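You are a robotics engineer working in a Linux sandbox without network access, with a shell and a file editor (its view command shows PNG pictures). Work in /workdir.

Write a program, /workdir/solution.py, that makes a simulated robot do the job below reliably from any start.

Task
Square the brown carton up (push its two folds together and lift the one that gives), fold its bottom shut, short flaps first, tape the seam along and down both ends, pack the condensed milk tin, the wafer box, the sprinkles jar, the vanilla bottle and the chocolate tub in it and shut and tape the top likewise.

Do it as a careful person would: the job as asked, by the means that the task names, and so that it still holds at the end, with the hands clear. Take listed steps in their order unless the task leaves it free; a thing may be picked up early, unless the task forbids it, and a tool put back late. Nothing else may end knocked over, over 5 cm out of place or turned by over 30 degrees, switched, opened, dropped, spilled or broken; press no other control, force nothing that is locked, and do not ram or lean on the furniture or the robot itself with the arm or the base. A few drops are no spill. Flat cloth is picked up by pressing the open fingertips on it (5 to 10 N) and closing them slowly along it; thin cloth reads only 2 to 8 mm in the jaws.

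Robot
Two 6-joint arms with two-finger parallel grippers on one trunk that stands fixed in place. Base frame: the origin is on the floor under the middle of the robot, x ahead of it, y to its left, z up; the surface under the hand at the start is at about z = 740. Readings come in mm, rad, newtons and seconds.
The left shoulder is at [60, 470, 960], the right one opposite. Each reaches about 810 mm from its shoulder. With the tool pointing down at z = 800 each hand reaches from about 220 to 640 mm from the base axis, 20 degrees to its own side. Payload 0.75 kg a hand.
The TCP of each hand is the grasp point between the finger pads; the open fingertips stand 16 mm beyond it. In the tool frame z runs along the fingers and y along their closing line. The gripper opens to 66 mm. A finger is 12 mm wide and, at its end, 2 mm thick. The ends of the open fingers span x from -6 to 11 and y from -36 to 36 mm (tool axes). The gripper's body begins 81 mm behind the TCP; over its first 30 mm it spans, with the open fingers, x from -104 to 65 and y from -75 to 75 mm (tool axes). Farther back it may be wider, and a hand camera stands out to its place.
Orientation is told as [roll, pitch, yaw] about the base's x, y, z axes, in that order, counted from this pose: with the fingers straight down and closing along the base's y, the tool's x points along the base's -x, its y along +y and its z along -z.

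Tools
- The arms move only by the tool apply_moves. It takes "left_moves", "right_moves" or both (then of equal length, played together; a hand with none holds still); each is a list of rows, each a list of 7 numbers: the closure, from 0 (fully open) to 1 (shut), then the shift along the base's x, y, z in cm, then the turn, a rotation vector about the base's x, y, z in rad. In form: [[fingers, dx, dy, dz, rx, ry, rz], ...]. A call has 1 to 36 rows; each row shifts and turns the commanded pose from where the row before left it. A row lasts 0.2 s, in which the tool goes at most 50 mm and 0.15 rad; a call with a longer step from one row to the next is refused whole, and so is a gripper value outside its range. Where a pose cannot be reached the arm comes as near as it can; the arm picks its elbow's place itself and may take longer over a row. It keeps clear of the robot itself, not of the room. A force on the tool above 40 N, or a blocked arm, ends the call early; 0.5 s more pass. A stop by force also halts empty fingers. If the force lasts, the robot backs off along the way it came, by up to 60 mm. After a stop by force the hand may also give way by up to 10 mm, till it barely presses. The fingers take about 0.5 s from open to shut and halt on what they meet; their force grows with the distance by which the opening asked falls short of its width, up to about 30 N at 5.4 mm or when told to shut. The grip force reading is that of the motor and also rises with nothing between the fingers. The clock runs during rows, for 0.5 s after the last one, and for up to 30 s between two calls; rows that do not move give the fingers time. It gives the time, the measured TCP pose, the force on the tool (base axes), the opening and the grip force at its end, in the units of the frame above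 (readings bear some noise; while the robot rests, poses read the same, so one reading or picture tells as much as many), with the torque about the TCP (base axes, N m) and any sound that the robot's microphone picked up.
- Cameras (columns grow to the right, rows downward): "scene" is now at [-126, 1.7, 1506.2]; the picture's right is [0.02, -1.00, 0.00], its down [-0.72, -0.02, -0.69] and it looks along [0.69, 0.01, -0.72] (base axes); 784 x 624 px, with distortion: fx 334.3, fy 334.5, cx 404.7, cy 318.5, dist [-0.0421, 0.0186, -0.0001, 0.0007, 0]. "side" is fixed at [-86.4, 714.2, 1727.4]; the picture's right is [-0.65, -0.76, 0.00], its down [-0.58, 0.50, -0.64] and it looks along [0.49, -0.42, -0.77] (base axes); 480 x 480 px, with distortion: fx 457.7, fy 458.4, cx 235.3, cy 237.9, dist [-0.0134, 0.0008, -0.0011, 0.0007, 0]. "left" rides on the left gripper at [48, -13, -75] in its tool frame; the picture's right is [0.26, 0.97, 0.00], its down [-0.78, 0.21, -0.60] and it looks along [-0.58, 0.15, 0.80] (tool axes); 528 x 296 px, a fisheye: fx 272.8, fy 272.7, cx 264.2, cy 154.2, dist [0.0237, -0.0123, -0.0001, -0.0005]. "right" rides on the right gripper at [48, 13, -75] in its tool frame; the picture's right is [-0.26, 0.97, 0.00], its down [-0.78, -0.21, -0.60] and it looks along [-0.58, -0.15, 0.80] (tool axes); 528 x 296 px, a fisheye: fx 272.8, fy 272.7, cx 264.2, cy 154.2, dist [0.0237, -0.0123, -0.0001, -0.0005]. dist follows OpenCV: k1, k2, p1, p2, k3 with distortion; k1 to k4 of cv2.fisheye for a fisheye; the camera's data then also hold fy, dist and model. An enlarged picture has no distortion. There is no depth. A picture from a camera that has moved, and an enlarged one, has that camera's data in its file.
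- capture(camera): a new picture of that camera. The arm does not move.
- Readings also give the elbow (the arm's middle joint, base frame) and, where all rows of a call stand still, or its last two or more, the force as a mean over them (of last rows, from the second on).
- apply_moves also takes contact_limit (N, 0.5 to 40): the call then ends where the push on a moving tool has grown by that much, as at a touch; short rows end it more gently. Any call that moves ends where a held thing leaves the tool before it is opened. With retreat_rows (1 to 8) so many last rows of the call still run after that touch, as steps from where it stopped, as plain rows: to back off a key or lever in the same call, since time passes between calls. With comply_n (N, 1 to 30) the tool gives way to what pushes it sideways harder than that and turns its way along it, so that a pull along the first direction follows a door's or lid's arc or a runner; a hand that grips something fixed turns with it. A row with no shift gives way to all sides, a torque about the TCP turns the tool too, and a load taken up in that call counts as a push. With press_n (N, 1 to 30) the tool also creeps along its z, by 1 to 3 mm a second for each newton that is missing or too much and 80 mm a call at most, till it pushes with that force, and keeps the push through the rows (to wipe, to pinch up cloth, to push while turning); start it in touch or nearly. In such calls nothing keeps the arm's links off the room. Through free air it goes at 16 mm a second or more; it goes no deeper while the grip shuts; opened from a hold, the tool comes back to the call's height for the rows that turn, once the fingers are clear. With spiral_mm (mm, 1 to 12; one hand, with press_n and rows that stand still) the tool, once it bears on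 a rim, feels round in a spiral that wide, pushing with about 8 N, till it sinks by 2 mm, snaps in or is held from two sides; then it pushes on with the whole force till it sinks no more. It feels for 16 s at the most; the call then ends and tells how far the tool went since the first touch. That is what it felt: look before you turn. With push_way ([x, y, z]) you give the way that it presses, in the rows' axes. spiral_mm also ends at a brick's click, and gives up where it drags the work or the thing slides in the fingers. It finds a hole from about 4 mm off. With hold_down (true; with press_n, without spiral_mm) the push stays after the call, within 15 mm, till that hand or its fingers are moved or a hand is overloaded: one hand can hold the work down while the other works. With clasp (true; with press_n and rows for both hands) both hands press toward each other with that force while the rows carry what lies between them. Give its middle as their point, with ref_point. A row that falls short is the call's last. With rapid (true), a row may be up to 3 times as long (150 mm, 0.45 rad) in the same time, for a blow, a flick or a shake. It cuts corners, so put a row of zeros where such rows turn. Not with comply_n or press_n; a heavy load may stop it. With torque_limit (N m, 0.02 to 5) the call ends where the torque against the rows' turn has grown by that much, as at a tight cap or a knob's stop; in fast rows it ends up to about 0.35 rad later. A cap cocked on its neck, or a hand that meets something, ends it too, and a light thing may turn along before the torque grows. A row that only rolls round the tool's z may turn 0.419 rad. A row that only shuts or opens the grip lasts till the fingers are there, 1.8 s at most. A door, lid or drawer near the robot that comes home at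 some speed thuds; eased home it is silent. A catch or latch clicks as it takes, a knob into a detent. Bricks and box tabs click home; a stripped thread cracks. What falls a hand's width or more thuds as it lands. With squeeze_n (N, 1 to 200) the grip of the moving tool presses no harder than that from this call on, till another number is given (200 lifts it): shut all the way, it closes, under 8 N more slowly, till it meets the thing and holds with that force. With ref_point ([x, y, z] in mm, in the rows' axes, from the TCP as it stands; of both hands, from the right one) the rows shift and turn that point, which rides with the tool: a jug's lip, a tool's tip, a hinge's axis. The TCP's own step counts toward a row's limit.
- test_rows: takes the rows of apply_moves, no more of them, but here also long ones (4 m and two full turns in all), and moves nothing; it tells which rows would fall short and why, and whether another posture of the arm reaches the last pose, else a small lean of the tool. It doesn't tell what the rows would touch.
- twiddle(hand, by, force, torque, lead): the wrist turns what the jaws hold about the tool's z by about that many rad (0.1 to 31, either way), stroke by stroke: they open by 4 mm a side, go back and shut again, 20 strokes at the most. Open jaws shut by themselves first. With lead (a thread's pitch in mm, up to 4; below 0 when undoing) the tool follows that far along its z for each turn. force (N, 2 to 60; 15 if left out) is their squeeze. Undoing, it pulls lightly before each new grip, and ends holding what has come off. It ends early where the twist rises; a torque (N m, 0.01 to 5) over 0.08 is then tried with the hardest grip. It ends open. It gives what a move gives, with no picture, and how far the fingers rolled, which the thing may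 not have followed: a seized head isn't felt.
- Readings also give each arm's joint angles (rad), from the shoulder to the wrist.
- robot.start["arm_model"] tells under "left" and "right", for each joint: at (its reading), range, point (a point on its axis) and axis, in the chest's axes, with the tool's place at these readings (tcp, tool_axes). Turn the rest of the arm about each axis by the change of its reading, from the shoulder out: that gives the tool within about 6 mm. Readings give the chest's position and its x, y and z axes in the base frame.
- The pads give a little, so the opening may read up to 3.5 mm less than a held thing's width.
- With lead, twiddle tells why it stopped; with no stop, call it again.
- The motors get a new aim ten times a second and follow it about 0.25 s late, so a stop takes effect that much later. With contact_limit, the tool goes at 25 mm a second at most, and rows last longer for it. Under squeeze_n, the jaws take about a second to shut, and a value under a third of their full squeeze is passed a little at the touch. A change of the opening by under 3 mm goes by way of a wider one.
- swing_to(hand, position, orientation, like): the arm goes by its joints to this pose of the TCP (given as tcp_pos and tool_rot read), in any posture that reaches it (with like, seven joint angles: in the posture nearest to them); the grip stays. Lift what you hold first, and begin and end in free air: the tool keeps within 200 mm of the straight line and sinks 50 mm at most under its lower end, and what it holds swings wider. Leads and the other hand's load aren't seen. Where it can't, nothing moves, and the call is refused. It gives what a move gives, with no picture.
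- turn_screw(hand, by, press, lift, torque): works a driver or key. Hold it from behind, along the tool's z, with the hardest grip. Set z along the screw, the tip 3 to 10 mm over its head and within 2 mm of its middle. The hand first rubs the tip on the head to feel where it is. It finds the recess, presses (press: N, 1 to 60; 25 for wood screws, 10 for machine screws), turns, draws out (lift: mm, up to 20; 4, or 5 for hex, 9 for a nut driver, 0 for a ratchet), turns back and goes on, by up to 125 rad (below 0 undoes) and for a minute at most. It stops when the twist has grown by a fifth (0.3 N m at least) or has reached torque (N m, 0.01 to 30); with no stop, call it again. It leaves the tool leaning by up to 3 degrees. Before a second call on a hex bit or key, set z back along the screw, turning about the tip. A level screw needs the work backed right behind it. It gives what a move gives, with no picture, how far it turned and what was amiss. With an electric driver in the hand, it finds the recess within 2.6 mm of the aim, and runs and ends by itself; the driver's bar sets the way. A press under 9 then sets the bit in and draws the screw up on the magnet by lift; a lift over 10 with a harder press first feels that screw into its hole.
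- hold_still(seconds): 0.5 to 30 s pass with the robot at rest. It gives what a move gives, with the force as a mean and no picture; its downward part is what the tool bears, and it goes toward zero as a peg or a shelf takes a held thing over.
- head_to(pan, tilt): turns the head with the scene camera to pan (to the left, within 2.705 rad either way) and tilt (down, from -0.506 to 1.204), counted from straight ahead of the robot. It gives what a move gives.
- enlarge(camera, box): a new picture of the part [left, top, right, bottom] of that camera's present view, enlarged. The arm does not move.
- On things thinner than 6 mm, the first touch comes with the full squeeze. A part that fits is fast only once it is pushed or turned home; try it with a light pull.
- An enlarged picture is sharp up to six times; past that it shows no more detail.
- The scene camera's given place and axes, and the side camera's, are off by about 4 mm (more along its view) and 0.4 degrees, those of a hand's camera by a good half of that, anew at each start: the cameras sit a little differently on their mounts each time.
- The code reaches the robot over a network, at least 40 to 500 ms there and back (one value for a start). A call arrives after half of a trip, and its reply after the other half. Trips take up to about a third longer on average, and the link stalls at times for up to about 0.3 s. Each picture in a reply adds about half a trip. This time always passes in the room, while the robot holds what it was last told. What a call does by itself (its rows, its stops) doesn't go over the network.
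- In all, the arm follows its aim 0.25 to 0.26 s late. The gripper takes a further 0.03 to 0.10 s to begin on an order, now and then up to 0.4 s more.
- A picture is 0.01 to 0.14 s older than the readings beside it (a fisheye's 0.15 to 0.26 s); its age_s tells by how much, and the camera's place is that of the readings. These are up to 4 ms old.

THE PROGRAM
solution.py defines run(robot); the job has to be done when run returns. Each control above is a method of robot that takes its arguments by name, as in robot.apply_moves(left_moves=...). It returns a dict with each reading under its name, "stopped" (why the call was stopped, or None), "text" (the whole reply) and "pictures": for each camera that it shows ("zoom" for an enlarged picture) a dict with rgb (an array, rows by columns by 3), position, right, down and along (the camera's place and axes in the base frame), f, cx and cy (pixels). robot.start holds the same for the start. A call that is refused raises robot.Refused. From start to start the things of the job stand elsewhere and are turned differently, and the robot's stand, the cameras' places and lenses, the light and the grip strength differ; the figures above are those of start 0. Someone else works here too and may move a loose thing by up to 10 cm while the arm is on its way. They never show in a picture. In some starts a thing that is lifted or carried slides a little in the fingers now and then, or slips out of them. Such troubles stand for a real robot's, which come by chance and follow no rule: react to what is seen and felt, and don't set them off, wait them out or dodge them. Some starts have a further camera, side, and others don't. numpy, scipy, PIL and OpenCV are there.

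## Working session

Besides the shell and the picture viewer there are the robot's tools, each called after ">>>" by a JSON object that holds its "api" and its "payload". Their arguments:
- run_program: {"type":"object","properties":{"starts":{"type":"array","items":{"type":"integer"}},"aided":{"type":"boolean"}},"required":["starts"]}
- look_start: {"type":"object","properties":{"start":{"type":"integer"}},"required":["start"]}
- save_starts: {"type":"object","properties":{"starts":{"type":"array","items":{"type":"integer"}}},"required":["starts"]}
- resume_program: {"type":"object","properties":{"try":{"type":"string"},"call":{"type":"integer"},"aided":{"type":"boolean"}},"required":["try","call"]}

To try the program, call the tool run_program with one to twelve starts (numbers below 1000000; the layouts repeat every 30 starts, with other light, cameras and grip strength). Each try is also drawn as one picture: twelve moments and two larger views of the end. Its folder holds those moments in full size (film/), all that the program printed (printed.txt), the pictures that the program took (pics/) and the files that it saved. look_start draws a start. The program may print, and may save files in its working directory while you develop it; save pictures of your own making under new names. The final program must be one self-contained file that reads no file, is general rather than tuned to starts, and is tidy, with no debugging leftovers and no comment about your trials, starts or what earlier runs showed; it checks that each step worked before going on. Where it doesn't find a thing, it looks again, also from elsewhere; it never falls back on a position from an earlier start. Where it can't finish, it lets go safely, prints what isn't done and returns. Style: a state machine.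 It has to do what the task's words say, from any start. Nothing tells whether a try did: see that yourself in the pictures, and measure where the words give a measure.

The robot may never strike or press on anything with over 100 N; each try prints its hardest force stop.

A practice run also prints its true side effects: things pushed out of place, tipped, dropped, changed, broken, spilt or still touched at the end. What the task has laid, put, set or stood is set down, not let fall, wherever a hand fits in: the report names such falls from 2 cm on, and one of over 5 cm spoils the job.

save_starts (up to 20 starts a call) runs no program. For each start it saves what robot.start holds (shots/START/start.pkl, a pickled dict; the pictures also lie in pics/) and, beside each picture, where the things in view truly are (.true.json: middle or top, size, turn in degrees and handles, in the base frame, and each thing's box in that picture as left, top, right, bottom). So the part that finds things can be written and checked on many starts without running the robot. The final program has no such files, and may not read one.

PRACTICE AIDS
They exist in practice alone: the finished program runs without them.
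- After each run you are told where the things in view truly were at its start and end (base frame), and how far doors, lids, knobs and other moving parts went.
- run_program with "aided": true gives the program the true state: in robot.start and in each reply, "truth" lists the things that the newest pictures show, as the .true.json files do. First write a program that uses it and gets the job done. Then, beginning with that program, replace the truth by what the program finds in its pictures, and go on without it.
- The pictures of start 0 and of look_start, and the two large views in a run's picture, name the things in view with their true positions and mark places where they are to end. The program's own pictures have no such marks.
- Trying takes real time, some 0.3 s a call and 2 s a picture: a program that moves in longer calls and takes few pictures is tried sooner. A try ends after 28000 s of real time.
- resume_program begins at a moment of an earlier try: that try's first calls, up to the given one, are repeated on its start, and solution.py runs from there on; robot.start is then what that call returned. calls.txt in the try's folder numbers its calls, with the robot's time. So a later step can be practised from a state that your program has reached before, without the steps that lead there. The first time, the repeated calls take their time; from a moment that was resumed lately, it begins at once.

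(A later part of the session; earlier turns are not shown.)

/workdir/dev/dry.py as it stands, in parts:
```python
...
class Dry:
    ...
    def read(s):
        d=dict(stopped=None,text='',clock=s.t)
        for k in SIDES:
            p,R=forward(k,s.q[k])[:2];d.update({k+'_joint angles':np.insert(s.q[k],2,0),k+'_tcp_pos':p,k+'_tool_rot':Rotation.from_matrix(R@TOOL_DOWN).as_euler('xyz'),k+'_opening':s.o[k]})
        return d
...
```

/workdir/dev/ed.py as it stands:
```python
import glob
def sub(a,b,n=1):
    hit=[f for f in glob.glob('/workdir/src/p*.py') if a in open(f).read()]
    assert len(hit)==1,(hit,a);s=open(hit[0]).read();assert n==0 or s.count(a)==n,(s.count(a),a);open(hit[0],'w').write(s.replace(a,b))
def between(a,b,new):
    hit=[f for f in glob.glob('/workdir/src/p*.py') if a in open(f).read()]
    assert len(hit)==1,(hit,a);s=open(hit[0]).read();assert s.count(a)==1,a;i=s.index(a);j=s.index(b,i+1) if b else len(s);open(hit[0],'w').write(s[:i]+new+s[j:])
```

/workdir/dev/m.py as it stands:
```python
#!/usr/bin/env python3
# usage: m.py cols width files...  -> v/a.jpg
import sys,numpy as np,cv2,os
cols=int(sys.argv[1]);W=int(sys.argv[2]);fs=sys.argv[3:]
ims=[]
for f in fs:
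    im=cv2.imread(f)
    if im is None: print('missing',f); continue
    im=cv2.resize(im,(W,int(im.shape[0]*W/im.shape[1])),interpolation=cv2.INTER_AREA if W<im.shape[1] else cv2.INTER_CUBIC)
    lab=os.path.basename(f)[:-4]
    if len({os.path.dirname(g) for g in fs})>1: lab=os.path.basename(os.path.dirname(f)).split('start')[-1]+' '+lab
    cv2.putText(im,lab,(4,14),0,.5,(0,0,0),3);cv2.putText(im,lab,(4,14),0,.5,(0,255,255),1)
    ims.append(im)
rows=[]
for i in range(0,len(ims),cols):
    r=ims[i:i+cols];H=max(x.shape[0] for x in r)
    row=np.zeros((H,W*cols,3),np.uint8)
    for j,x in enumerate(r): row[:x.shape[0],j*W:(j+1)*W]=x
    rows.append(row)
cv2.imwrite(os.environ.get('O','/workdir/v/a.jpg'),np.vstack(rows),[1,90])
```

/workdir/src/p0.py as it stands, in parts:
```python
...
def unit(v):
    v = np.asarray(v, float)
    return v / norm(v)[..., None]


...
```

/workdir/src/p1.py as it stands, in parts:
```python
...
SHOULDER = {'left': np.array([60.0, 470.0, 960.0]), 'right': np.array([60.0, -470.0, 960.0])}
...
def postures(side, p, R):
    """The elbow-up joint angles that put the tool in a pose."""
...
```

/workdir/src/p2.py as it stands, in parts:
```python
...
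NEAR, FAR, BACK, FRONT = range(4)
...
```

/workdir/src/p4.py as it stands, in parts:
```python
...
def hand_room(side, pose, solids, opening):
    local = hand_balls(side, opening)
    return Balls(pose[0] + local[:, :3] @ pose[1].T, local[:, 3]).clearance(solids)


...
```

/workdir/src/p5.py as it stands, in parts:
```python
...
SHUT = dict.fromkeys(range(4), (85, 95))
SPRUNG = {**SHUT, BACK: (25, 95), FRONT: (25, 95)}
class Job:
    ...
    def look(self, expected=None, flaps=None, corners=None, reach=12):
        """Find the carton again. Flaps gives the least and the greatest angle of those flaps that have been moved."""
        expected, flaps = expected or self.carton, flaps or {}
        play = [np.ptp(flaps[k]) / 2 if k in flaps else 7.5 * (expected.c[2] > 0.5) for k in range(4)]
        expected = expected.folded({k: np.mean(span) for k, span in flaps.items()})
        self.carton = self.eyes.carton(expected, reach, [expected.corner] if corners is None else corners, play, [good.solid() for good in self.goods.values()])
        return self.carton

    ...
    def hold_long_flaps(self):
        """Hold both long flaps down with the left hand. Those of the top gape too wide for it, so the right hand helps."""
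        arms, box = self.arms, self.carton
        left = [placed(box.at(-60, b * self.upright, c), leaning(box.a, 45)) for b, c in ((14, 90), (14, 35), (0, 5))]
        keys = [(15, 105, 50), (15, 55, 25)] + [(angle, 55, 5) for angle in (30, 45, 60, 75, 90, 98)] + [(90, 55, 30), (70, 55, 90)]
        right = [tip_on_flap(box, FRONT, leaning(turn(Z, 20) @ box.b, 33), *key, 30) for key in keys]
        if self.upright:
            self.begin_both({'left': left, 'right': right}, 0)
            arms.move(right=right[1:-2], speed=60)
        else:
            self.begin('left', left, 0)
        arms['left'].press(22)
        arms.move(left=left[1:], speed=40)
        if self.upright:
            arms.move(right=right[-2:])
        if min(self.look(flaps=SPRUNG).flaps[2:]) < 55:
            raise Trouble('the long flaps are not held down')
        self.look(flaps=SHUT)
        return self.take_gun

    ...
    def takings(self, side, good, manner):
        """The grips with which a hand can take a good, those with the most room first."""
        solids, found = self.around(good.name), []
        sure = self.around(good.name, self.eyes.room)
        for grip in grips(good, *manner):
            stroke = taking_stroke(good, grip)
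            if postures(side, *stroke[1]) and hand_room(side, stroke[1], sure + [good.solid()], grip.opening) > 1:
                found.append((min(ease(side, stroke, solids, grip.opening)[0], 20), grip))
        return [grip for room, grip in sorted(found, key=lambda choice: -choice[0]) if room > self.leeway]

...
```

>>> {"api": "run_program", "payload": {"starts": [1,4,9,13,18,21,23], "aided": true}}

```text
start 1: the program ran to its end; ended at 371 s after 203 calls; force stops 0; side effects: kit box back bottom is still touched; kit box front bottom is still touched; picture: runs/070_start1/film.png
truly, at the start (base frame, mm): brown carton middle [422.0, -45.0, 742.0], turned -80.0 degrees; condensed milk tin middle [437.0, 136.0, 773.0], turned -3.0 degrees; brown carton inside top [373.0, -54.0, 818.0], turned -80.0 degrees; wafer box middle [653.0, 193.0, 780.0], turned -96.0 degrees; sprinkles jar middle [348.0, 119.0, 777.0], turned 158.0 degrees; vanilla bottle middle [570.0, 190.0, 781.0], turned 19.0 degrees; chocolate tub middle [590.0, 112.0, 767.0], turned -88.0 degrees; brown carton left bottom flap middle [329.0, -37.0, 748.0], turned to 0.0 degrees (shut 90.0, open 0.0); brown carton front bottom flap middle [330.0, -62.0, 742.0], turned to 0.0 degrees (shut 90.0, open 0.0); brown carton back bottom flap middle [356.0, -209.0, 751.0], turned to 0.0 degrees (shut 90.0, open 0.0); brown carton left wall middle [417.0, -20.0, 748.0], turned to 2.0 degrees (shut 90.0, open 0.0); brown carton back wall middle [449.0, -193.0, 751.0], turned to 178.0 degrees (shut 90.0, open 0.0); brown carton right bottom flap middle [365.0, -233.0, 744.0], turned to -0.0 degrees (shut 90.0, open 0.0); brown carton right wall middle [453.0, -218.0, 744.0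], turned to 2.0 degrees (shut 90.0, open 0.0); brown carton left top flap middle [506.0, -4.0, 748.0], turned to 0.0 degrees (shut 90.0, open 0.0); brown carton front top flap middle [514.0, -28.0, 742.0], turned to 0.0 degrees (shut 90.0, open 0.0)
truly, at the end (base frame, mm): brown carton middle [356.0, -228.0, 871.0], turned -47.0 degrees; condensed milk tin middle [479.0, 172.0, 773.0], turned -19.0 degrees; brown carton inside top [412.0, -176.0, 921.0], turned -47.0 degrees; wafer box middle [653.0, 193.0, 780.0], turned -96.0 degrees; sprinkles jar middle [407.0, 209.0, 777.0], turned 118.0 degrees; vanilla bottle middle [570.0, 190.0, 781.0], turned 19.0 degrees; chocolate tub middle [590.0, 112.0, 767.0], turned -88.0 degrees; brown carton left bottom flap middle [370.0, -133.0, 923.0], turned to 90.0 degrees (shut 90.0, open 0.0); brown carton left wall middle [345.0, -104.0, 871.0], turned to 87.4 degrees (shut 90.0, open 0.0); brown carton front bottom flap middle [384.0, -202.0, 927.0], turned to 90.3 degrees (shut 90.0, open 0.0); brown carton back bottom flap middle [445.0, -154.0, 927.0], turned to 90.3 degrees (shut 90.0, open 0.0); brown carton back wall middle [473.0, -128.0, 871.0], turned to 92.6 degrees (shut 90.0, open 0.0); brown carton right bottom flap middle [459.0, -223.0, 923.0], turned to 90.0 degrees (shut 90.0, open 0.0); brown carton left top flap middle [344.0, -103.0, 781.0], turned to -1.0 degrees (shut 90.0, open 0.0); brown carton right wall middle [484.0, -252.0, 871.0], turned to 87.4 degrees (shut 90.0, open 0.0); brown carton front top flap middle [358.0, -227.0, 778.0], turned to 2.7 degrees (shut 90.0, open 0.0)
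truly, parts that move: brown carton left bottom flap turns from 90 (shut) to 0 (open) degrees: 0 at the start, 0 to 97.7 on the way, 90 at the end; brown carton front bottom flap turns from 90 (shut) to 0 (open) degrees: 0 at the start, -3.3 to 90.3 on the way, 90.3 at the end; brown carton back bottom flap turns from 90 (shut) to 0 (open) degrees: 0 at the start, -11.2 to 90.3 on the way, 90.3 at the end; brown carton left wall turns from 90 (shut) to 0 (open) degrees: 2 at the start, 2 to 93.7 on the way, 87.4 at the end; brown carton back wall turns from 90 (shut) to 0 (open) degrees: 178 at the start, 86.3 to 178 on the way, 92.6 at the end; brown carton right bottom flap turns from 90 (shut) to 0 (open) degrees: -0 at the start, -0.4 to 94.4 on the way, 90 at the end; brown carton right wall turns from 90 (shut) to 0 (open) degrees: 2 at the start, 2 to 93.7 on the way, 87.4 at the end; brown carton left top flap turns from 90 (shut) to 0 (open) degrees: 0 at the start, -1 to 0 on the way, -1 at the end

start 4: the program ran to its end; ended at 336 s after 177 calls; force stops 0; side effects: kit box back bottom is still touched; kit box front bottom is still touched; picture: runs/070_start4/film.png
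truly, at the start (base frame, mm): brown carton middle [445.0, -133.0, 742.0], turned -83.0 degrees; condensed milk tin middle [616.0, 27.0, 773.0], turned -166.0 degrees; brown carton inside top [396.0, -139.0, 818.0], turned -83.0 degrees; wafer box middle [464.0, 30.0, 780.0], turned -160.0 degrees; sprinkles jar middle [337.0, 57.0, 777.0], turned 23.0 degrees; vanilla bottle middle [476.0, 100.0, 781.0], turned -160.0 degrees; chocolate tub middle [603.0, 128.0, 767.0], turned -123.0 degrees; brown carton left bottom flap middle [353.0, -119.0, 748.0], turned to 0.0 degrees (shut 90.0, open 0.0); brown carton front bottom flap middle [352.0, -144.0, 742.0], turned to 0.0 degrees (shut 90.0, open 0.0); brown carton back bottom flap middle [371.0, -293.0, 751.0], turned to 0.0 degrees (shut 90.0, open 0.0); brown carton left wall middle [442.0, -108.0, 748.0], turned to 2.0 degrees (shut 90.0, open 0.0); avocado wedge middle [332.0, 206.0, 756.0], turned -84.0 degrees; brown carton back wall middle [464.0, -281.0, 751.0], turned to 178.0 degrees (shut 90.0, open 0.0); coil spring middle [423.0, 176.0, 762.0], turned -90.0 degrees; blue tasting dish middle [332.0, 235.0, 744.0], turned -90.0 degrees; avocado cube middle [332.0, 264.0, 756.0], turned -96.0 degrees
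truly, at the end (base frame, mm): brown carton middle [366.0, -232.0, 871.0], turned -43.0 degrees; condensed milk tin middle [616.0, 27.0, 773.0], turned -166.0 degrees; brown carton inside top [418.0, -175.0, 921.0], turned -43.0 degrees; wafer box middle [282.0, 341.0, 780.0], turned 104.0 degrees; sprinkles jar middle [293.0, 85.0, 777.0], turned 24.0 degrees; vanilla bottle middle [476.0, 100.0, 781.0], turned -160.0 degrees; chocolate tub middle [603.0, 128.0, 767.0], turned -123.0 degrees; brown carton left bottom flap middle [372.0, -135.0, 923.0], turned to 90.0 degrees (shut 90.0, open 0.0); brown carton left wall middle [345.0, -108.0, 871.0], turned to 87.4 degrees (shut 90.0, open 0.0); brown carton front bottom flap middle [391.0, -204.0, 927.0], turned to 90.3 degrees (shut 90.0, open 0.0); brown carton back bottom flap middle [448.0, -151.0, 927.0], turned to 90.3 degrees (shut 90.0, open 0.0); brown carton back wall middle [474.0, -123.0, 871.0], turned to 92.6 degrees (shut 90.0, open 0.0); brown carton right bottom flap middle [468.0, -219.0, 923.0], turned to 90.0 degrees (shut 90.0, open 0.0); brown carton left top flap middle [345.0, -108.0, 781.0], turned to -0.7 degrees (shut 90.0, open 0.0); brown carton right wall middle [495.0, -246.0, 871.0], turned to 87.4 degrees (shut 90.0, open 0.0); brown carton front top flap middle [367.0, -230.0, 778.0], turned to 3.9 degrees (shut 90.0, open 0.0)
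truly, parts that move: brown carton left bottom flap turns from 90 (shut) to 0 (open) degrees: 0 at the start, 0 to 93.3 on the way, 90 at the end; brown carton front bottom flap turns from 90 (shut) to 0 (open) degrees: 0 at the start, -3.8 to 90.3 on the way, 90.3 at the end; brown carton back bottom flap turns from 90 (shut) to 0 (open) degrees: 0 at the start, -9.9 to 90.3 on the way, 90.3 at the end; brown carton left wall turns from 90 (shut) to 0 (open) degrees: 2 at the start, 2 to 93.5 on the way, 87.4 at the end; brown carton back wall turns from 90 (shut) to 0 (open) degrees: 178 at the start, 86.5 to 178 on the way, 92.6 at the end; brown carton left top flap turns from 90 (shut) to 0 (open) degrees: 0 at the start, -0.8 to 0 on the way, -0.7 at the end; brown carton front top flap turns from 90 (shut) to 0 (open) degrees: 0 at the start, -0.3 to 9.8 on the way, 3.9 at the end; brown carton back top flap turns from 90 (shut) to 0 (open) degrees: 0 at the start, -4.4 to 6.4 on the way, 0.8 at the end

start 9: the program ran to its end; ended at 318 s after 177 calls; force stops 0; side effects: kit box back bottom is still touched; kit box front bottom is still touched; picture: runs/070_start9/film.png
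truly, at the start (base frame, mm): brown carton middle [329.0, -107.0, 742.0], turned -65.0 degrees; condensed milk tin middle [337.0, 67.0, 773.0], turned -89.0 degrees; brown carton inside top [285.0, -128.0, 818.0], turned -65.0 degrees; wafer box middle [623.0, 146.0, 780.0], turned 142.0 degrees; sprinkles jar middle [282.0, 166.0, 777.0], turned 23.0 degrees; vanilla bottle middle [399.0, 113.0, 781.0], turned -99.0 degrees; chocolate tub middle [501.0, 75.0, 767.0], turned 143.0 degrees; coil spring middle [373.0, 226.0, 762.0], turned -90.0 degrees; lock knob middle [427.0, 226.0, 761.0], turned -90.0 degrees; brown carton left bottom flap middle [237.0, -123.0, 748.0], turned to 0.0 degrees (shut 90.0, open 0.0); brown carton left wall middle [319.0, -84.0, 748.0], turned to 2.0 degrees (shut 90.0, open 0.0); brown carton left top flap middle [400.0, -46.0, 748.0], turned to 0.0 degrees (shut 90.0, open 0.0); brown carton front bottom flap middle [245.0, -147.0, 742.0], turned to 0.0 degrees (shut 90.0, open 0.0); avocado wedge middle [282.0, 256.0, 756.0], turned -84.0 degrees; crank paddle middle [410.0, 306.0, 800.0], turned 0.0 degrees; brown carton front top flap middle [414.0, -67.0, 742.0], turned to 0.0 degrees (shut 90.0, open 0.0)
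truly, at the end (base frame, mm): brown carton middle [349.0, -223.0, 871.0], turned -48.0 degrees; condensed milk tin middle [257.0, 92.0, 773.0], turned -68.0 degrees; brown carton inside top [406.0, -171.0, 921.0], turned -48.0 degrees; wafer box middle [623.0, 146.0, 780.0], turned 142.0 degrees; sprinkles jar middle [282.0, 166.0, 777.0], turned 23.0 degrees; vanilla bottle middle [314.0, 106.0, 781.0], turned -119.0 degrees; chocolate tub middle [501.0, 75.0, 767.0], turned 143.0 degrees; brown carton left bottom flap middle [364.0, -127.0, 923.0], turned to 90.0 degrees (shut 90.0, open 0.0); brown carton left wall middle [339.0, -98.0, 871.0], turned to 87.4 degrees (shut 90.0, open 0.0); brown carton front bottom flap middle [377.0, -197.0, 927.0], turned to 90.3 degrees (shut 90.0, open 0.0); brown carton back bottom flap middle [439.0, -150.0, 927.0], turned to 90.3 degrees (shut 90.0, open 0.0); brown carton back wall middle [467.0, -124.0, 871.0], turned to 92.6 degrees (shut 90.0, open 0.0); brown carton right bottom flap middle [452.0, -219.0, 923.0], turned to 90.0 degrees (shut 90.0, open 0.0); brown carton left top flap middle [339.0, -98.0, 781.0], turned to -0.6 degrees (shut 90.0, open 0.0); brown carton right wall middle [476.0, -249.0, 871.0], turned to 87.4 degrees (shut 90.0, open 0.0); brown carton front top flap middle [350.0, -221.0, 778.0], turned to 2.8 degrees (shut 90.0, open 0.0)
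truly, parts that move: brown carton left bottom flap turns from 90 (shut) to 0 (open) degrees: 0 at the start, 0 to 93.9 on the way, 90 at the end; brown carton left wall turns from 90 (shut) to 0 (open) degrees: 2 at the start, 2 to 93.4 on the way, 87.4 at the end; brown carton left top flap turns from 90 (shut) to 0 (open) degrees: 0 at the start, -0.7 to 0 on the way, -0.6 at the end; brown carton front bottom flap turns from 90 (shut) to 0 (open) degrees: 0 at the start, -4.1 to 90.3 on the way, 90.3 at the end; brown carton front top flap turns from 90 (shut) to 0 (open) degrees: 0 at the start, -1 to 2.8 on the way, 2.8 at the end; brown carton back bottom flap turns from 90 (shut) to 0 (open) degrees: 0 at the start, -10.5 to 90.3 on the way, 90.3 at the end; brown carton back top flap turns from 90 (shut) to 0 (open) degrees: 0 at the start, -1 to 6.1 on the way, 0.7 at the end; brown carton right top flap turns from 90 (shut) to 0 (open) degrees: -0 at the start, -0 to 0.2 on the way, 0.2 at the end

start 13: the program ran to its end; ended at 887 s after 440 calls; force stops 0; side effects: kit box back top is still touched; kit box front top is still touched; picture: runs/070_start13/film.png
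truly, at the start (base frame, mm): brown carton middle [475.0, -46.0, 742.0], turned -77.0 degrees; condensed milk tin middle [343.0, 208.0, 773.0], turned 87.0 degrees; brown carton inside top [426.0, -57.0, 818.0], turned -77.0 degrees; wafer box middle [644.0, 111.0, 780.0], turned -169.0 degrees; sprinkles jar middle [451.0, 177.0, 777.0], turned -43.0 degrees; vanilla bottle middle [360.0, 104.0, 781.0], turned -21.0 degrees; chocolate tub middle [547.0, 205.0, 767.0], turned -168.0 degrees; brown carton left bottom flap middle [381.0, -41.0, 748.0], turned to 0.0 degrees (shut 90.0, open 0.0); brown carton front bottom flap middle [383.0, -67.0, 742.0], turned to 0.0 degrees (shut 90.0, open 0.0); brown carton back bottom flap middle [416.0, -213.0, 751.0], turned to 0.0 degrees (shut 90.0, open 0.0); brown carton left wall middle [469.0, -21.0, 748.0], turned to 2.0 degrees (shut 90.0, open 0.0); brown carton right bottom flap middle [426.0, -236.0, 744.0], turned to -0.0 degrees (shut 90.0, open 0.0); brown carton back wall middle [508.0, -192.0, 751.0], turned to 178.0 degrees (shut 90.0, open 0.0); brown carton left top flap middle [557.0, -2.0, 748.0], turned to 0.0 degrees (shut 90.0, open 0.0); brown carton front top flap middle [566.0, -25.0, 742.0], turned to 0.0 degrees (shut 90.0, open 0.0); brown carton back top flap middle [599.0, -171.0, 751.0], turned to 0.0 degrees (shut 90.0, open 0.0)
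truly, at the end (base frame, mm): brown carton middle [456.0, -71.0, 797.0], turned -44.0 degrees; condensed milk tin middle [350.0, -136.0, 780.0], turned -68.0 degrees; brown carton inside top [402.0, -126.0, 748.0], turned -44.0 degrees; wafer box middle [416.0, -181.0, 787.0], turned -146.0 degrees; sprinkles jar middle [461.0, -123.0, 785.0], turned -88.0 degrees; vanilla bottle middle [353.0, -80.0, 788.0], turned 70.0 degrees; chocolate tub middle [397.0, -87.0, 774.0], turned 113.0 degrees; brown carton left top flap middle [360.0, -83.0, 849.0], turned to 90.0 degrees (shut 90.0, open 0.0); brown carton front top flap middle [429.0, -98.0, 853.0], turned to 90.3 degrees (shut 90.0, open 0.0); brown carton left wall middle [331.0, -57.0, 797.0], turned to 87.4 degrees (shut 90.0, open 0.0); brown carton back top flap middle [380.0, -158.0, 853.0], turned to 90.3 degrees (shut 90.0, open 0.0); brown carton left bottom flap middle [360.0, -83.0, 745.0], turned to 89.7 degrees (shut 90.0, open 0.0); brown carton back wall middle [353.0, -185.0, 797.0], turned to 92.6 degrees (shut 90.0, open 0.0); brown carton right top flap middle [449.0, -174.0, 849.0], turned to 90.0 degrees (shut 90.0, open 0.0); brown carton front bottom flap middle [429.0, -98.0, 742.0], turned to 90.0 degrees (shut 90.0, open 0.0); brown carton back bottom flap middle [380.0, -158.0, 742.0], turned to 90.0 degrees (shut 90.0, open 0.0)
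truly, parts that move: brown carton left bottom flap turns from 90 (shut) to 0 (open) degrees: 0 at the start, 0 to 94.7 on the way, 89.7 at the end; brown carton front bottom flap turns from 90 (shut) to 0 (open) degrees: 0 at the start, -3.7 to 90.3 on the way, 90 at the end; brown carton back bottom flap turns from 90 (shut) to 0 (open) degrees: 0 at the start, -10.2 to 90.4 on the way, 90 at the end; brown carton left wall turns from 90 (shut) to 0 (open) degrees: 2 at the start, 2 to 94.1 on the way, 87.4 at the end; brown carton right bottom flap turns from 90 (shut) to 0 (open) degrees: -0 at the start, -0.5 to 92.4 on the way, 89.7 at the end; brown carton back wall turns from 90 (shut) to 0 (open) degrees: 178 at the start, 85.9 to 178 on the way, 92.6 at the end; brown carton left top flap turns from 90 (shut) to 0 (open) degrees: 0 at the start, -61.2 to 103 on the way, 90 at the end; brown carton front top flap turns from 90 (shut) to 0 (open) degrees: 0 at the start, -59 to 90.6 on the way, 90.3 at the end

start 18: the program ran to its end; ended at 312 s after 185 calls; force stops 0; side effects: kit box back bottom is still touched; kit box front bottom is still touched; picture: runs/070_start18/film.png
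truly, at the start (base frame, mm): brown carton middle [442.0, -80.0, 742.0], turned -78.0 degrees; condensed milk tin middle [451.0, 136.0, 773.0], turned 98.0 degrees; brown carton inside top [394.0, -90.0, 818.0], turned -78.0 degrees; wafer box middle [593.0, 21.0, 780.0], turned 95.0 degrees; sprinkles jar middle [558.0, 134.0, 777.0], turned -91.0 degrees; vanilla bottle middle [294.0, 22.0, 781.0], turned -22.0 degrees; chocolate tub middle [594.0, 236.0, 767.0], turned 118.0 degrees; coil spring middle [423.0, 276.0, 762.0], turned -90.0 degrees; lock knob middle [477.0, 276.0, 761.0], turned -90.0 degrees; avocado wedge middle [332.0, 306.0, 756.0], turned -84.0 degrees; crank paddle middle [460.0, 356.0, 800.0], turned 0.0 degrees; blue tasting dish middle [332.0, 335.0, 744.0], turned -90.0 degrees; oak peg board middle [450.0, 328.0, 757.0], turned -90.0 degrees; avocado cube middle [332.0, 364.0, 756.0], turned -96.0 degrees; brown carton left wall middle [437.0, -56.0, 748.0], turned to 2.0 degrees (shut 90.0, open 0.0); brown carton left bottom flap middle [349.0, -74.0, 748.0], turned to 0.0 degrees (shut 90.0, open 0.0)
truly, at the end (base frame, mm): brown carton middle [346.0, -223.0, 871.0], turned -49.0 degrees; condensed milk tin middle [451.0, 136.0, 773.0], turned 98.0 degrees; brown carton inside top [404.0, -172.0, 921.0], turned -49.0 degrees; wafer box middle [653.0, 186.0, 780.0], turned -167.0 degrees; sprinkles jar middle [558.0, 134.0, 777.0], turned -91.0 degrees; vanilla bottle middle [273.0, 85.0, 781.0], turned -23.0 degrees; chocolate tub middle [594.0, 236.0, 767.0], turned 118.0 degrees; brown carton left bottom flap middle [363.0, -128.0, 923.0], turned to 90.0 degrees (shut 90.0, open 0.0); brown carton left wall middle [339.0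, -98.0, 871.0], turned to 87.4 degrees (shut 90.0, open 0.0); brown carton front bottom flap middle [375.0, -198.0, 927.0], turned to 90.3 degrees (shut 90.0, open 0.0); brown carton back bottom flap middle [437.0, -152.0, 927.0], turned to 90.3 degrees (shut 90.0, open 0.0); brown carton back wall middle [466.0, -127.0, 871.0], turned to 92.6 degrees (shut 90.0, open 0.0); brown carton right bottom flap middle [449.0, -222.0, 923.0], turned to 90.0 degrees (shut 90.0, open 0.0); brown carton left top flap middle [339.0, -97.0, 781.0], turned to -0.7 degrees (shut 90.0, open 0.0); brown carton right wall middle [473.0, -252.0, 871.0], turned to 87.4 degrees (shut 90.0, open 0.0); brown carton front top flap middle [347.0, -222.0, 778.0], turned to 2.6 degrees (shut 90.0, open 0.0)
truly, parts that move: brown carton left wall turns from 90 (shut) to 0 (open) degrees: 2 at the start, 2 to 93.8 on the way, 87.4 at the end; brown carton left bottom flap turns from 90 (shut) to 0 (open) degrees: 0 at the start, 0 to 94.9 on the way, 90 at the end; brown carton back bottom flap turns from 90 (shut) to 0 (open) degrees: 0 at the start, -10.2 to 90.4 on the way, 90.3 at the end; brown carton front bottom flap turns from 90 (shut) to 0 (open) degrees: 0 at the start, -3.7 to 90.3 on the way, 90.3 at the end; brown carton right bottom flap turns from 90 (shut) to 0 (open) degrees: -0 at the start, -0 to 93.3 on the way, 90 at the end; brown carton left top flap turns from 90 (shut) to 0 (open) degrees: 0 at the start, -0.8 to 0 on the way, -0.7 at the end; brown carton front top flap turns from 90 (shut) to 0 (open) degrees: 0 at the start, -2 to 2.6 on the way, 2.6 at the end; brown carton back wall turns from 90 (shut) to 0 (open) degrees: 178 at the start, 86.2 to 178 on the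 way, 92.6 at the end

start 21: the program ran to its end; ended at 331 s after 161 calls; force stops 0; side effects: kit box back bottom is still touched; kit box front bottom is still touched; picture: runs/070_start21/film.png
truly, at the start (base frame, mm): brown carton middle [423.0, -122.0, 742.0], turned -86.0 degrees; condensed milk tin middle [477.0, 153.0, 773.0], turned -90.0 degrees; brown carton inside top [373.0, -125.0, 818.0], turned -86.0 degrees; wafer box middle [461.0, 61.0, 780.0], turned 92.0 degrees; sprinkles jar middle [373.0, 154.0, 777.0], turned 175.0 degrees; vanilla bottle middle [226.0, 118.0, 781.0], turned -165.0 degrees; chocolate tub middle [595.0, 195.0, 767.0], turned -138.0 degrees; coil spring middle [373.0, 226.0, 762.0], turned -90.0 degrees; lock knob middle [427.0, 226.0, 761.0], turned -90.0 degrees; crank paddle middle [410.0, 306.0, 800.0], turned 0.0 degrees; oak peg board middle [400.0, 278.0, 757.0], turned -90.0 degrees; avocado wedge middle [282.0, 256.0, 756.0], turned -84.0 degrees; blue tasting dish middle [282.0, 285.0, 744.0], turned -90.0 degrees; avocado cube middle [282.0, 314.0, 756.0], turned -96.0 degrees; sieve disc middle [530.0, 310.0, 793.0], turned -90.0 degrees; brown carton left bottom flap middle [331.0, -103.0, 748.0], turned to 0.0 degrees (shut 90.0, open 0.0)
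truly, at the end (base frame, mm): brown carton middle [350.0, -224.0, 871.0], turned -48.0 degrees; condensed milk tin middle [477.0, 153.0, 773.0], turned -90.0 degrees; brown carton inside top [407.0, -173.0, 921.0], turned -48.0 degrees; wafer box middle [284.0, 99.0, 780.0], turned -52.0 degrees; sprinkles jar middle [373.0, 154.0, 777.0], turned 175.0 degrees; vanilla bottle middle [226.0, 118.0, 781.0], turned -165.0 degrees; chocolate tub middle [595.0, 195.0, 767.0], turned -138.0 degrees; brown carton left bottom flap middle [365.0, -129.0, 923.0], turned to 90.0 degrees (shut 90.0, open 0.0); brown carton left wall middle [341.0, -100.0, 871.0], turned to 87.4 degrees (shut 90.0, open 0.0); brown carton front bottom flap middle [378.0, -199.0, 927.0], turned to 90.3 degrees (shut 90.0, open 0.0); brown carton back bottom flap middle [440.0, -152.0, 927.0], turned to 90.3 degrees (shut 90.0, open 0.0); brown carton back wall middle [468.0, -126.0, 871.0], turned to 92.6 degrees (shut 90.0, open 0.0); brown carton right bottom flap middle [453.0, -221.0, 923.0], turned to 90.0 degrees (shut 90.0, open 0.0); brown carton left top flap middle [341.0, -99.0, 781.0], turned to -0.8 degrees (shut 90.0, open 0.0); brown carton right wall middle [477.0, -251.0, 871.0], turned to 87.4 degrees (shut 90.0, open 0.0); brown carton front top flap middle [351.0, -223.0, 778.0], turned to 2.1 degrees (shut 90.0, open 0.0)
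truly, parts that move: brown carton left bottom flap turns from 90 (shut) to 0 (open) degrees: 0 at the start, 0 to 92.3 on the way, 90 at the end; brown carton front bottom flap turns from 90 (shut) to 0 (open) degrees: 0 at the start, -3.8 to 90.3 on the way, 90.3 at the end; brown carton back bottom flap turns from 90 (shut) to 0 (open) degrees: 0 at the start, -10 to 90.4 on the way, 90.3 at the end; brown carton left wall turns from 90 (shut) to 0 (open) degrees: 2 at the start, 2 to 92.9 on the way, 87.4 at the end; brown carton back wall turns from 90 (shut) to 0 (open) degrees: 178 at the start, 87.1 to 178 on the way, 92.6 at the end; brown carton left top flap turns from 90 (shut) to 0 (open) degrees: 0 at the start, -0.8 to 0 on the way, -0.8 at the end; brown carton front top flap turns from 90 (shut) to 0 (open) degrees: 0 at the start, -1.7 to 2.7 on the way, 2.1 at the end; brown carton back top flap turns from 90 (shut) to 0 (open) degrees: 0 at the start, -1.1 to 6.4 on the way, 0.6 at the end

start 23: the program ran to its end; ended at 429 s after 234 calls; force stops 0; side effects: kit box back bottom is still touched; kit box front bottom is still touched; picture: runs/070_start23/film.png
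truly, at the start (base frame, mm): brown carton middle [468.0, -213.0, 742.0], turned -91.0 degrees; condensed milk tin middle [301.0, 0.0, 773.0], turned 147.0 degrees; brown carton inside top [419.0, -212.0, 818.0], turned -91.0 degrees; wafer box middle [489.0, -50.0, 780.0], turned 91.0 degrees; sprinkles jar middle [418.0, -38.0, 777.0], turned 132.0 degrees; vanilla bottle middle [398.0, 63.0, 781.0], turned -62.0 degrees; chocolate tub middle [552.0, 76.0, 767.0], turned 143.0 degrees; coil spring middle [373.0, 126.0, 762.0], turned -90.0 degrees; lock knob middle [427.0, 126.0, 761.0], turned -90.0 degrees; crank paddle middle [410.0, 206.0, 800.0], turned 0.0 degrees; avocado wedge middle [282.0, 156.0, 756.0], turned -84.0 degrees; brown carton back bottom flap middle [373.0, -362.0, 751.0], turned to 0.0 degrees (shut 90.0, open 0.0); oak peg board middle [400.0, 178.0, 757.0], turned -90.0 degrees; brown carton right bottom flap middle [377.0, -387.0, 744.0], turned to -0.0 degrees (shut 90.0, open 0.0); brown carton back wall middle [467.0, -363.0, 751.0], turned to 178.0 degrees (shut 90.0, open 0.0); blue tasting dish middle [282.0, 185.0, 744.0], turned -90.0 degrees
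truly, at the end (base frame, mm): brown carton middle [346.0, -228.0, 871.0], turned -49.0 degrees; condensed milk tin middle [473.0, 59.0, 773.0], turned 146.0 degrees; brown carton inside top [404.0, -178.0, 921.0], turned -49.0 degrees; wafer box middle [564.0, -6.0, 780.0], turned 43.0 degrees; sprinkles jar middle [223.0, -154.0, 777.0], turned 118.0 degrees; vanilla bottle middle [255.0, 81.0, 781.0], turned -101.0 degrees; chocolate tub middle [552.0, 76.0, 767.0], turned 143.0 degrees; brown carton left bottom flap middle [364.0, -133.0, 923.0], turned to 90.0 degrees (shut 90.0, open 0.0); brown carton left wall middle [340.0, -103.0, 871.0], turned to 87.4 degrees (shut 90.0, open 0.0); brown carton front bottom flap middle [375.0, -203.0, 927.0], turned to 90.3 degrees (shut 90.0, open 0.0); brown carton back bottom flap middle [438.0, -158.0, 927.0], turned to 90.3 degrees (shut 90.0, open 0.0); brown carton back wall middle [467.0, -133.0, 871.0], turned to 92.6 degrees (shut 90.0, open 0.0); brown carton right bottom flap middle [449.0, -228.0, 923.0], turned to 90.0 degrees (shut 90.0, open 0.0); brown carton left top flap middle [340.0, -103.0, 781.0], turned to -1.2 degrees (shut 90.0, open 0.0); brown carton right wall middle [473.0, -258.0, 871.0], turned to 87.4 degrees (shut 90.0, open 0.0); brown carton front top flap middle [347.0, -227.0, 778.0], turned to 1.9 degrees (shut 90.0, open 0.0)
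truly, parts that move: brown carton back bottom flap turns from 90 (shut) to 0 (open) degrees: 0 at the start, -9.2 to 90.4 on the way, 90.3 at the end; brown carton right bottom flap turns from 90 (shut) to 0 (open) degrees: -0 at the start, -0.4 to 92.8 on the way, 90 at the end; brown carton back wall turns from 90 (shut) to 0 (open) degrees: 178 at the start, 86.4 to 178 on the way, 92.6 at the end; brown carton right wall turns from 90 (shut) to 0 (open) degrees: 2 at the start, 2 to 93.6 on the way, 87.4 at the end; brown carton back top flap turns from 90 (shut) to 0 (open) degrees: 0 at the start, -1 to 6.1 on the way, 0.3 at the end; brown carton right top flap turns from 90 (shut) to 0 (open) degrees: -0 at the start, -0 to 0.1 on the way, 0.1 at the end; brown carton front bottom flap turns from 90 (shut) to 0 (open) degrees: 0 at the start, -3.8 to 90.3 on the way, 90.3 at the end; brown carton left wall turns from 90 (shut) to 0 (open) degrees: 2 at the start, 2 to 93.6 on the way, 87.4 at the end
```

```bash
cd /workdir; dev/pr 70 'TROUBLE|FAIL|why|look|at_hand|hold|tape seen|anyw|finish' | cut -c1-900; tail -n 12 runs/070_start1/printed.txt | cut -c1-200
```

```text
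== 1
 take left condensed milk tin 0 [1. 0.] why the commanded pose is now the measured one
 TROUBLE make_room stopped in row 1 (left hand): the held thing left the tool; the commanded pose is now the measured o tin@[-2 -23 29]t0
 anywhere 0.46 [457.3 128.3 773. ] 0.31 [462.5 128.5 767. ]
 look17 0.28 [0 0 0 0] [0 0 0 -48] !
 TROUBLE hold_long_flaps the long flaps are not held down
16 hold_long_flaps t326 C[412 -171 871] y-47 th87 f[90 90 90 90]
 look19 0.32 [0 1 0 0] [0 0 0 -48] !
 TROUBLE hold_long_flaps the long flaps are not held down
19 hold_long_flaps t351 C[413 -175 871] y-47 th87 f[90 90 90 90]
 look21 0.31 [0 1 0 0] [0 0 0 -48] !
FAIL hold_long_flaps Traceback (most recent call last):
 File "solution.py", line 1837, in hold_long_flaps
== 4
 look6 0.24 [9 3 3 4] [0 0 0 0] !
 look15 0.30 [0 0 0 0] [0 0 0 -43] !
 TROUBLE hold_long_flaps the long flaps are not held down
13 hold_long_flaps t292 C[418 -169 871] y-42 th87 f[90 90 90 90]
 look17 0.33 [0 0 0 0] [0 0 0 -43] !
 TROUBLE hold_long_flaps the long flaps are not held down
16 hold_long_flaps t316 C[419 -172 871] y-42 th87 f[90 90 90 90]
 look19 0.33 [0 0 0 0] [0 0 0 -42] !
FAIL hold_long_flaps Traceback (most recent call last):
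 File "solution.py", line 1837, in hold_long_flaps
== 9
 look15 0.38 [0 0 0 0] [0 0 0 -50] !
 TROUBLE hold_long_flaps the long flaps are not held down
13 hold_long_flaps t275 C[407 -167 871] y-47 th87 f[90 90 90 90]
 look17 0.41 [1 0 0 0] [0 0 0 -50] !
 TROUBLE hold_long_flaps the long flaps are not held down
16 hold_long_flaps t298 C[407 -170 871] y-47 th87 f[90 90 90 90]
 look19 0.40 [0 0 0 0] [0 0 0 -50] !
FAIL hold_long_flaps Traceback (most recent call last):
 File "solution.py", line 1837, in hold_long_flaps
== 13
 look14 0.40 [1 1 0 0] [0 0 0 -52] !
 TROUBLE hold_long_flaps the long flaps are not held down
12 hold_long_flaps t250 C[408 -136 871] y-47 th87 f[90 90 90 90]
 look16 0.44 [1 1 0 0] [0 0 0 -52] !
 TROUBLE hold_long_flaps the long flaps are not held down
15 hold_long_flaps t272 C[409 -138 871] y-47 th87 f[90 90 90 90]
18 hold_long_flaps t290 C[410 -141 871] y-48 th87 f[90 90 90 90]
 hold 0.5 [-1.2 0.5 10.2] 48 r0 r220 tape t328 C[410 -141 871] y-48 th87 f[90 90 90 90] gun@[-1 1 3]
 tape seen 0.71 [58 57 55 56] 1.0
 at_hand 9 [3 3 0] [0 -1 0]
 take right wafer box 5 [2.7 3.6] TROUBLE pack the right hand cannot reach [287. 105. 870.]
 take right wafer box 5 [1.3 1. ] TROUBLE pack the right hand cannot reach [286. 103. 870.]
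 look42 0.37 [0 2 0 0] [-10 0 0 -1] !
 look43 0.38 [2 0 1 -1] [-26 4 0 1] !
 look46 0.42 [0 1 0 -1] [0 0 -3 -43] !
FAIL hold_long_flaps Traceback (most recent call last):
 File "solution.py", line 1837, in hold_long_flaps
== 18
 look16 0.40 [1 0 0 0] [0 0 20 0] !
 look17 0.39 [1 0 0 0] [0 0 0 -50] !
 TROUBLE hold_long_flaps the long flaps are not held down
14 hold_long_flaps t272 C[404 -168 871] y-49 th87 f[90 90 90 90]
 look19 0.40 [0 0 0 0] [0 0 0 -50] !
 TROUBLE hold_long_flaps the long flaps are not held down
17 hold_long_flaps t294 C[405 -172 871] y-49 th87 f[90 90 90 90]
 look21 0.40 [0 1 0 0] [0 0 0 -50] !
FAIL hold_long_flaps Traceback (most recent call last):
 File "solution.py", line 1837, in hold_long_flaps
== 21
 look5 0.37 [1 -2 0 5] [0 0 0 0] !
 look13 0.44 [1 0 0 0] [0 0 20 -1] !
 look14 0.41 [0 0 0 0] [0 0 0 -50] !
 TROUBLE hold_long_flaps the long flaps are not held down
12 hold_long_flaps t283 C[406 -169 871] y-48 th87 f[90 90 90 90]
 look16 0.41 [1 1 0 0] [0 0 0 -50] !
 TROUBLE hold_long_flaps the long flaps are not held down
15 hold_long_flaps t308 C[407 -171 871] y-48 th87 f[90 90 90 90]
 look18 0.41 [1 0 0 0] [0 0 0 -50] !
FAIL hold_long_flaps Traceback (most recent call last):
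 File "solution.py", line 1837, in hold_long_flaps
== 23
 take right sprinkles jar 0 [0. 0.3] why the commanded pose is now the measured one
 TROUBLE make_room stopped in row 1 (right hand): the held thing left the tool; the commanded pose is now the measured jar@[-2 -4 33]t0
 anywhere 0.55 [429.2 -35.4 777.5] 0.25 [440.5 -34. 762. ]
 look19 0.34 [1 0 0 0] [0 0 2 -50] !
 TROUBLE hold_long_flaps the long flaps are not held down
18 hold_long_flaps t384 C[403 -173 871] y-49 th87 f[90 90 90 90]
 look21 0.35 [0 0 0 0] [0 0 2 -50] !
 TROUBLE hold_long_flaps the long flaps are not held down
21 hold_long_flaps t408 C[405 -177 871] y-49 th87 f[90 90 90 90]
 look23 0.36 [0 0 0 0] [0 0 0 -50] !
FAIL hold_long_flaps Traceback (most recent call last):
 File "solution.py", line 1837, in hold_long_flaps
20 recover t360 C[414 -175 872] y-46 th87 f[85 90 55 52]
21 check_tape t360 C[414 -175 872] y-46 th87 f[85 90 40 52]
   look21 0.31 [0 1 0 0] [0 0 0 -48] !
FAIL hold_long_flaps Traceback (most recent call last):
  File "solution.py", line 2347, in run
    try: state=state()
               ~~~~~^^
  File "solution.py", line 1837, in hold_long_flaps
    raise Trouble('the long flaps are not held down')
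<run_path>.Trouble: the long flaps are not held down

                                                                                                                                                                                                        
```

```bash
cd /workdir && cat > /tmp/e.py <<'E'
exec(open('/workdir/dev/ed.py').read())
sub("if min(self.look(flaps=SPRUNG).flaps[2:]) < 55:","if self.look(flaps={**SHUT, BACK: (25, 95)}).flaps[BACK] < 55:")
sub("""            if postures(side, *stroke[1]) and hand_room(side, stroke[1], sure""","""            in_reach = all(postures(side, p + 5 * unit(p - SHOULDER[side]), R) for p, R in stroke[:2])
            if in_reach and hand_room(side, stroke[1], sure""")
E
python3 /tmp/e.py; ls runs/070_start13/a*.jpg; python3 dev/m.py 2 700 runs/070_start13/a00*.jpg $(ls runs/070_start13/a*.jpg | tail -1); grep -v again runs/070_start13/log.txt | tail -n 42 | cut -c1-170;  dev/par dev/dry.py
```

```text
runs/070_start13/a00_trouble.jpg
runs/070_start13/a01_hold_long_flaps.jpg
runs/070_start13/a02_trouble.jpg
runs/070_start13/a03_hold_long_flaps.jpg
runs/070_start13/a04_hold_long_flaps.jpg
runs/070_start13/a05_put_gun_back.jpg
runs/070_start13/a06_trouble.jpg
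runs/070_start13/a07_trouble.jpg
runs/070_start13/a08_fail.jpg
747 pack l:e[0 0 -1] o44 C[399 -131 798] y-46 th93 f[-61 -58 -59 -62] tub@[-1 0 -2]t0
748 pack l:e[0 0 -2] o44 C[399 -131 798] y-46 th93 f[-61 -58 -59 -62] tub@[-1 0 -2]t0
749 pack l:e[-1 1 -2] o44 C[399 -131 798] y-46 th93 f[-61 -58 -59 -62] tub@[-1 1 -3]t0
751 pack l:e[-2 2 -3] o66 C[399 -131 798] y-46 th93 f[-61 -58 -59 -62] tub@[0 1 -3]t0
752 pack l:e[0 -2 2] o66 C[399 -131 798] y-46 th93 f[-61 -58 -59 -62] tub[-268 -103 0]t0
758 pack l:e[1 -1 0] o66 C[401 -132 797] y-45 th93 f[-62 -58 -58 -62]
770 pack r:e[1 0 -1] o66 C[399 -131 798] y-46 th93 f[-61 -58 -59 -62]
773 pack r:e[0 -3 -4] o66 C[399 -131 798] y-46 th93 f[-61 -58 -59 -62]
775 pack r:e[0 -2 -5] o44 C[399 -131 798] y-46 th93 f[-61 -58 -59 -62]
777 pack r:e[1 1 0] o44 C[399 -131 798] y-46 th93 f[-61 -58 -59 -62] tub@[-1 0 -4]t1
779 pack r:e[-2 2 -2] o44 C[400 -131 797] y-46 th93 f[-61 -57 -59 -61] tub@[-1 -1 -4]t1
782 pack r:e[0 -2 -1] o44 C[400 -131 797] y-46 th93 f[-61 -58 -59 -61] tub@[-2 0 -5]t0
783 pack r:e[0 -1 -3] o44 C[400 -131 797] y-46 th93 f[-61 -58 -59 -61] tub@[-1 -1 -5]t1
784 pack r:e[-1 -2 -4] o54 C[400 -131 797] y-46 th93 f[-61 -58 -59 -61] tub@[-1 -1 -4]t0
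786 pack r:e[0 1 1] o54 C[400 -131 797] y-46 th93 f[-61 -57 -59 -61] tub[115 -191 7]t0
788 pack r:e[1 1 4] o66 C[400 -131 797] y-46 th93 f[-61 -57 -59 -61] tub[115 -191 7]t0
795 pack r:e[2 2 -1] o66 C[401 -132 797] y-45 th93 f[-62 -58 -58 -62]
798 raise_flaps r:e[1 -1 -1] o0 C[400 -131 797] y-46 th93 f[-61 -57 -59 -61]
802 raise_flaps l:e[-2 -1 -1] o0 C[400 -131 797] y-46 th93 f[-61 -57 -59 -61]
808 raise_flaps l:e[1 0 1] o0 r:e[-1 0 0] o0 C[401 -130 797] y-47 th93 f[-61 -57 -10 -12]
817 raise_flaps r:e[0 -1 -1] o0 C[401 -130 797] y-47 th93 f[-61 -57 -10 -12]
822 raise_flaps l:e[1 -1 1] o0 C[401 -130 797] y-47 th93 f[-61 -57 -10 -12]
828 raise_flaps l:e[1 -1 1] o0 r:e[0 -1 0] o0 C[401 -129 797] y-46 th93 f[-8 -10 -10 -12]
832 fold_short_flaps l:e[-1 -1 0] o66 C[401 -130 797] y-46 th93 f[-8 -10 -10 -12]
842 fold_short_flaps r:e[0 0 1] o66 C[401 -129 797] y-46 th93 f[-8 -10 -10 -12]
843 fold_short_flaps l:e[1 0 -1] o66 r:e[0 0 0] o66 C[401 -130 797] y-46 th93 f[-8 -10 -10 -12]
847 fold_short_flaps l:e[4 -3 8] o66 r:e[4 -3 1] o66 C[401 -129 797] y-46 th93 f[82 73 -10 -12]
849 fold_short_flaps r:e[4 -1 3] o66 C[401 -129 797] y-47 th93 f[100 100 -10 -13]
851 fold_short_flaps l:e[0 0 -1] o66 C[401 -129 797] y-47 th93 f[101 101 -10 -13]
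856 fold_long_flaps l:e[1 -1 0] o66 C[401 -129 797] y-47 th93 f[102 102 -10 -14]
857 fold_long_flaps l:e[1 1 3] o66 C[401 -129 797] y-47 th93 f[102 102 -7 -14]
860 fold_long_flaps l:e[2 -1 5] o66 C[401 -129 797] y-47 th93 f[103 102 84 -14]
862 fold_long_flaps l:e[2 1 -1] o66 C[401 -129 797] y-47 th93 f[103 102 91 -14]
864 fold_long_flaps r:e[0 1 -1] o66 C[401 -129 797] y-47 th93 f[92 91 90 -15]
866 fold_long_flaps r:e[5 6 17] o66 C[401 -129 797] y-47 th93 f[90 90 90 -5]
870 fold_long_flaps r:e[3 1 6] o66 C[401 -129 797] y-47 th93 f[90 90 90 90]
873 fold_long_flaps l:e[1 -1 1] o66 r:e[0 0 -1] o66 C[401 -129 797] y-47 th93 f[88 88 41 31]
875 hold_long_flaps r:e[-1 1 -1] o66 C[401 -129 797] y-47 th93 f[88 88 41 31]
877 hold_long_flaps l:e[0 -2 3] o66 C[401 -129 797] y-47 th93 f[88 88 41 31]
881 hold_long_flaps r:e[2 1 6] o66 C[405 -126 797] y-44 th93 f[90 90 41 90] tin[4 5 0]t0 box[6 5 0]t0 jar[4 6 0]t0 tub[2 5 0]t0
884 hold_long_flaps l:e[7 9 -1] o65 C[404 -126 797] y-44 th93 f[90 90 90 90] tin[4 5 0]t0 box[6 5 0]t0 jar[4 6 0]t0 tub[2 5 0]t0
886 hold_long_flaps r:e[-1 0 -2] o66 C[404 -128 797] y-44 th93 f[90 90 90 90] box[6 3 0]t0 jar[3 5 0]t0 tub[2 4 0]t0
1 l-jar0 l-tin0 | l-tin0 r-tin15 l-box22 r-box10 l-jar0 r-jar10 l-bottle0 r-bottle15 l-tub15 r-tub0 tape_seam(sing11) t741 cpu8
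2 l-bottle22 l-tin0 | r-bottle10 l-tin0 r-tin5 l-jar0 r-jar10 l-tub22 r-tub0 l-box15 pack(room-4) r-box0 tape(room-9) tape_seam(sing11) t737 cpu16
4 l-jar0 l-box5 | r-jar10 l-tin40 r-tin15 l-box0 r-box10 l-bottle0 r-bottle10 l-tub30 r-tub5 tape_seam(sing11) t740 cpu9
8 | r-tin10 l-box5 r-box0 l-jar0 r-jar10 l-bottle0 r-bottle10 l-tub10 r-tub0 tape_seam(sing11) t717 cpu7
9 l-tin0 l-bottle0 | r-tin5 l-box15 r-box0 l-jar0 r-jar10 l-bottle0 r-bottle10 l-tub0 r-tub0 tape_seam(sing11) t743 cpu9
13 l-bottle0 | r-bottle10 l-tin0 r-tin10 l-box40 r-box10 l-jar0 r-jar10 l-tub0 r-tub5 pack(lim2) tape_seam(sing9) t694 cpu7
15 l-bottle0 l-tin5 | r-tin5 r-bottle15 l-box0 r-box5 l-jar0 r-jar10 l-tub22 r-tub0 tape_seam(sing11) t699 cpu7
18 l-bottle0 l-box40 | r-bottle10 l-tin0 r-tin5 l-box30 r-box10 l-jar5 r-jar10 l-tub0 r-tub0 tape_seam(sing11) t737 cpu8
19 r-tin5 l-bottle10 tape(lim1) | r-tin5 r-bottle15 l-box10 r-box0 l-jar22 r-jar10 l-tub0 r-tub0 tape_seam(sing11) t706 cpu7
21 l-box0 flip(room-5) | r-box0 l-tin0 r-tin5 l-jar0 r-jar10 l-bottle0 r-bottle10 l-tub50 r-tub0 tape(room-4) tape_seam(sing11) t732 cpu9
23 r-jar0 r-box30 l-tin0 l-bottle0 | r-bottle10 l-tin0 r-tin5 r-jar15 l-tub22 r-tub0 r-box30 r-box0 tape_seam(sing11) t763 cpu20
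29 r-bottle22 l-jar0 | r-bottle10 l-tin0 r-tin5 l-box30 r-box0 l-jar0 r-jar10 l-tub0 r-tub0 tape(room-10) tape_seam(sing11) t739 cpu8
```

View /workdir/v/a.jpg

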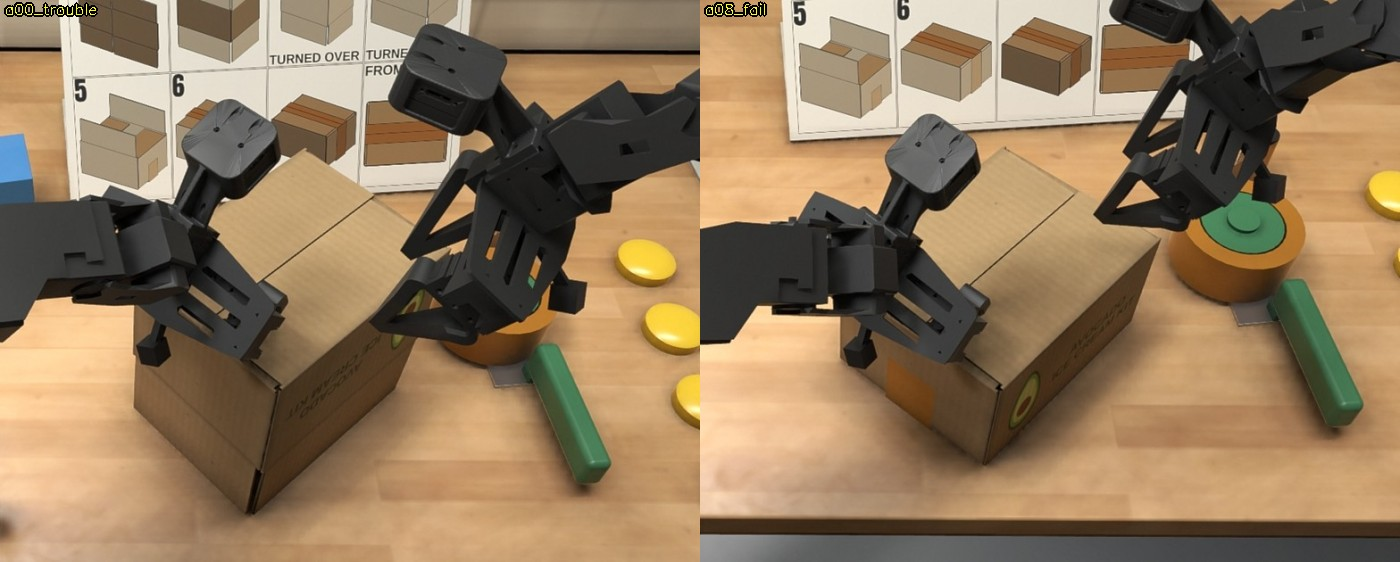

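```bash
cd /workdir && dev/mk "SNAP=('put_gun_back','tape')"
```

```text
(no output)
```

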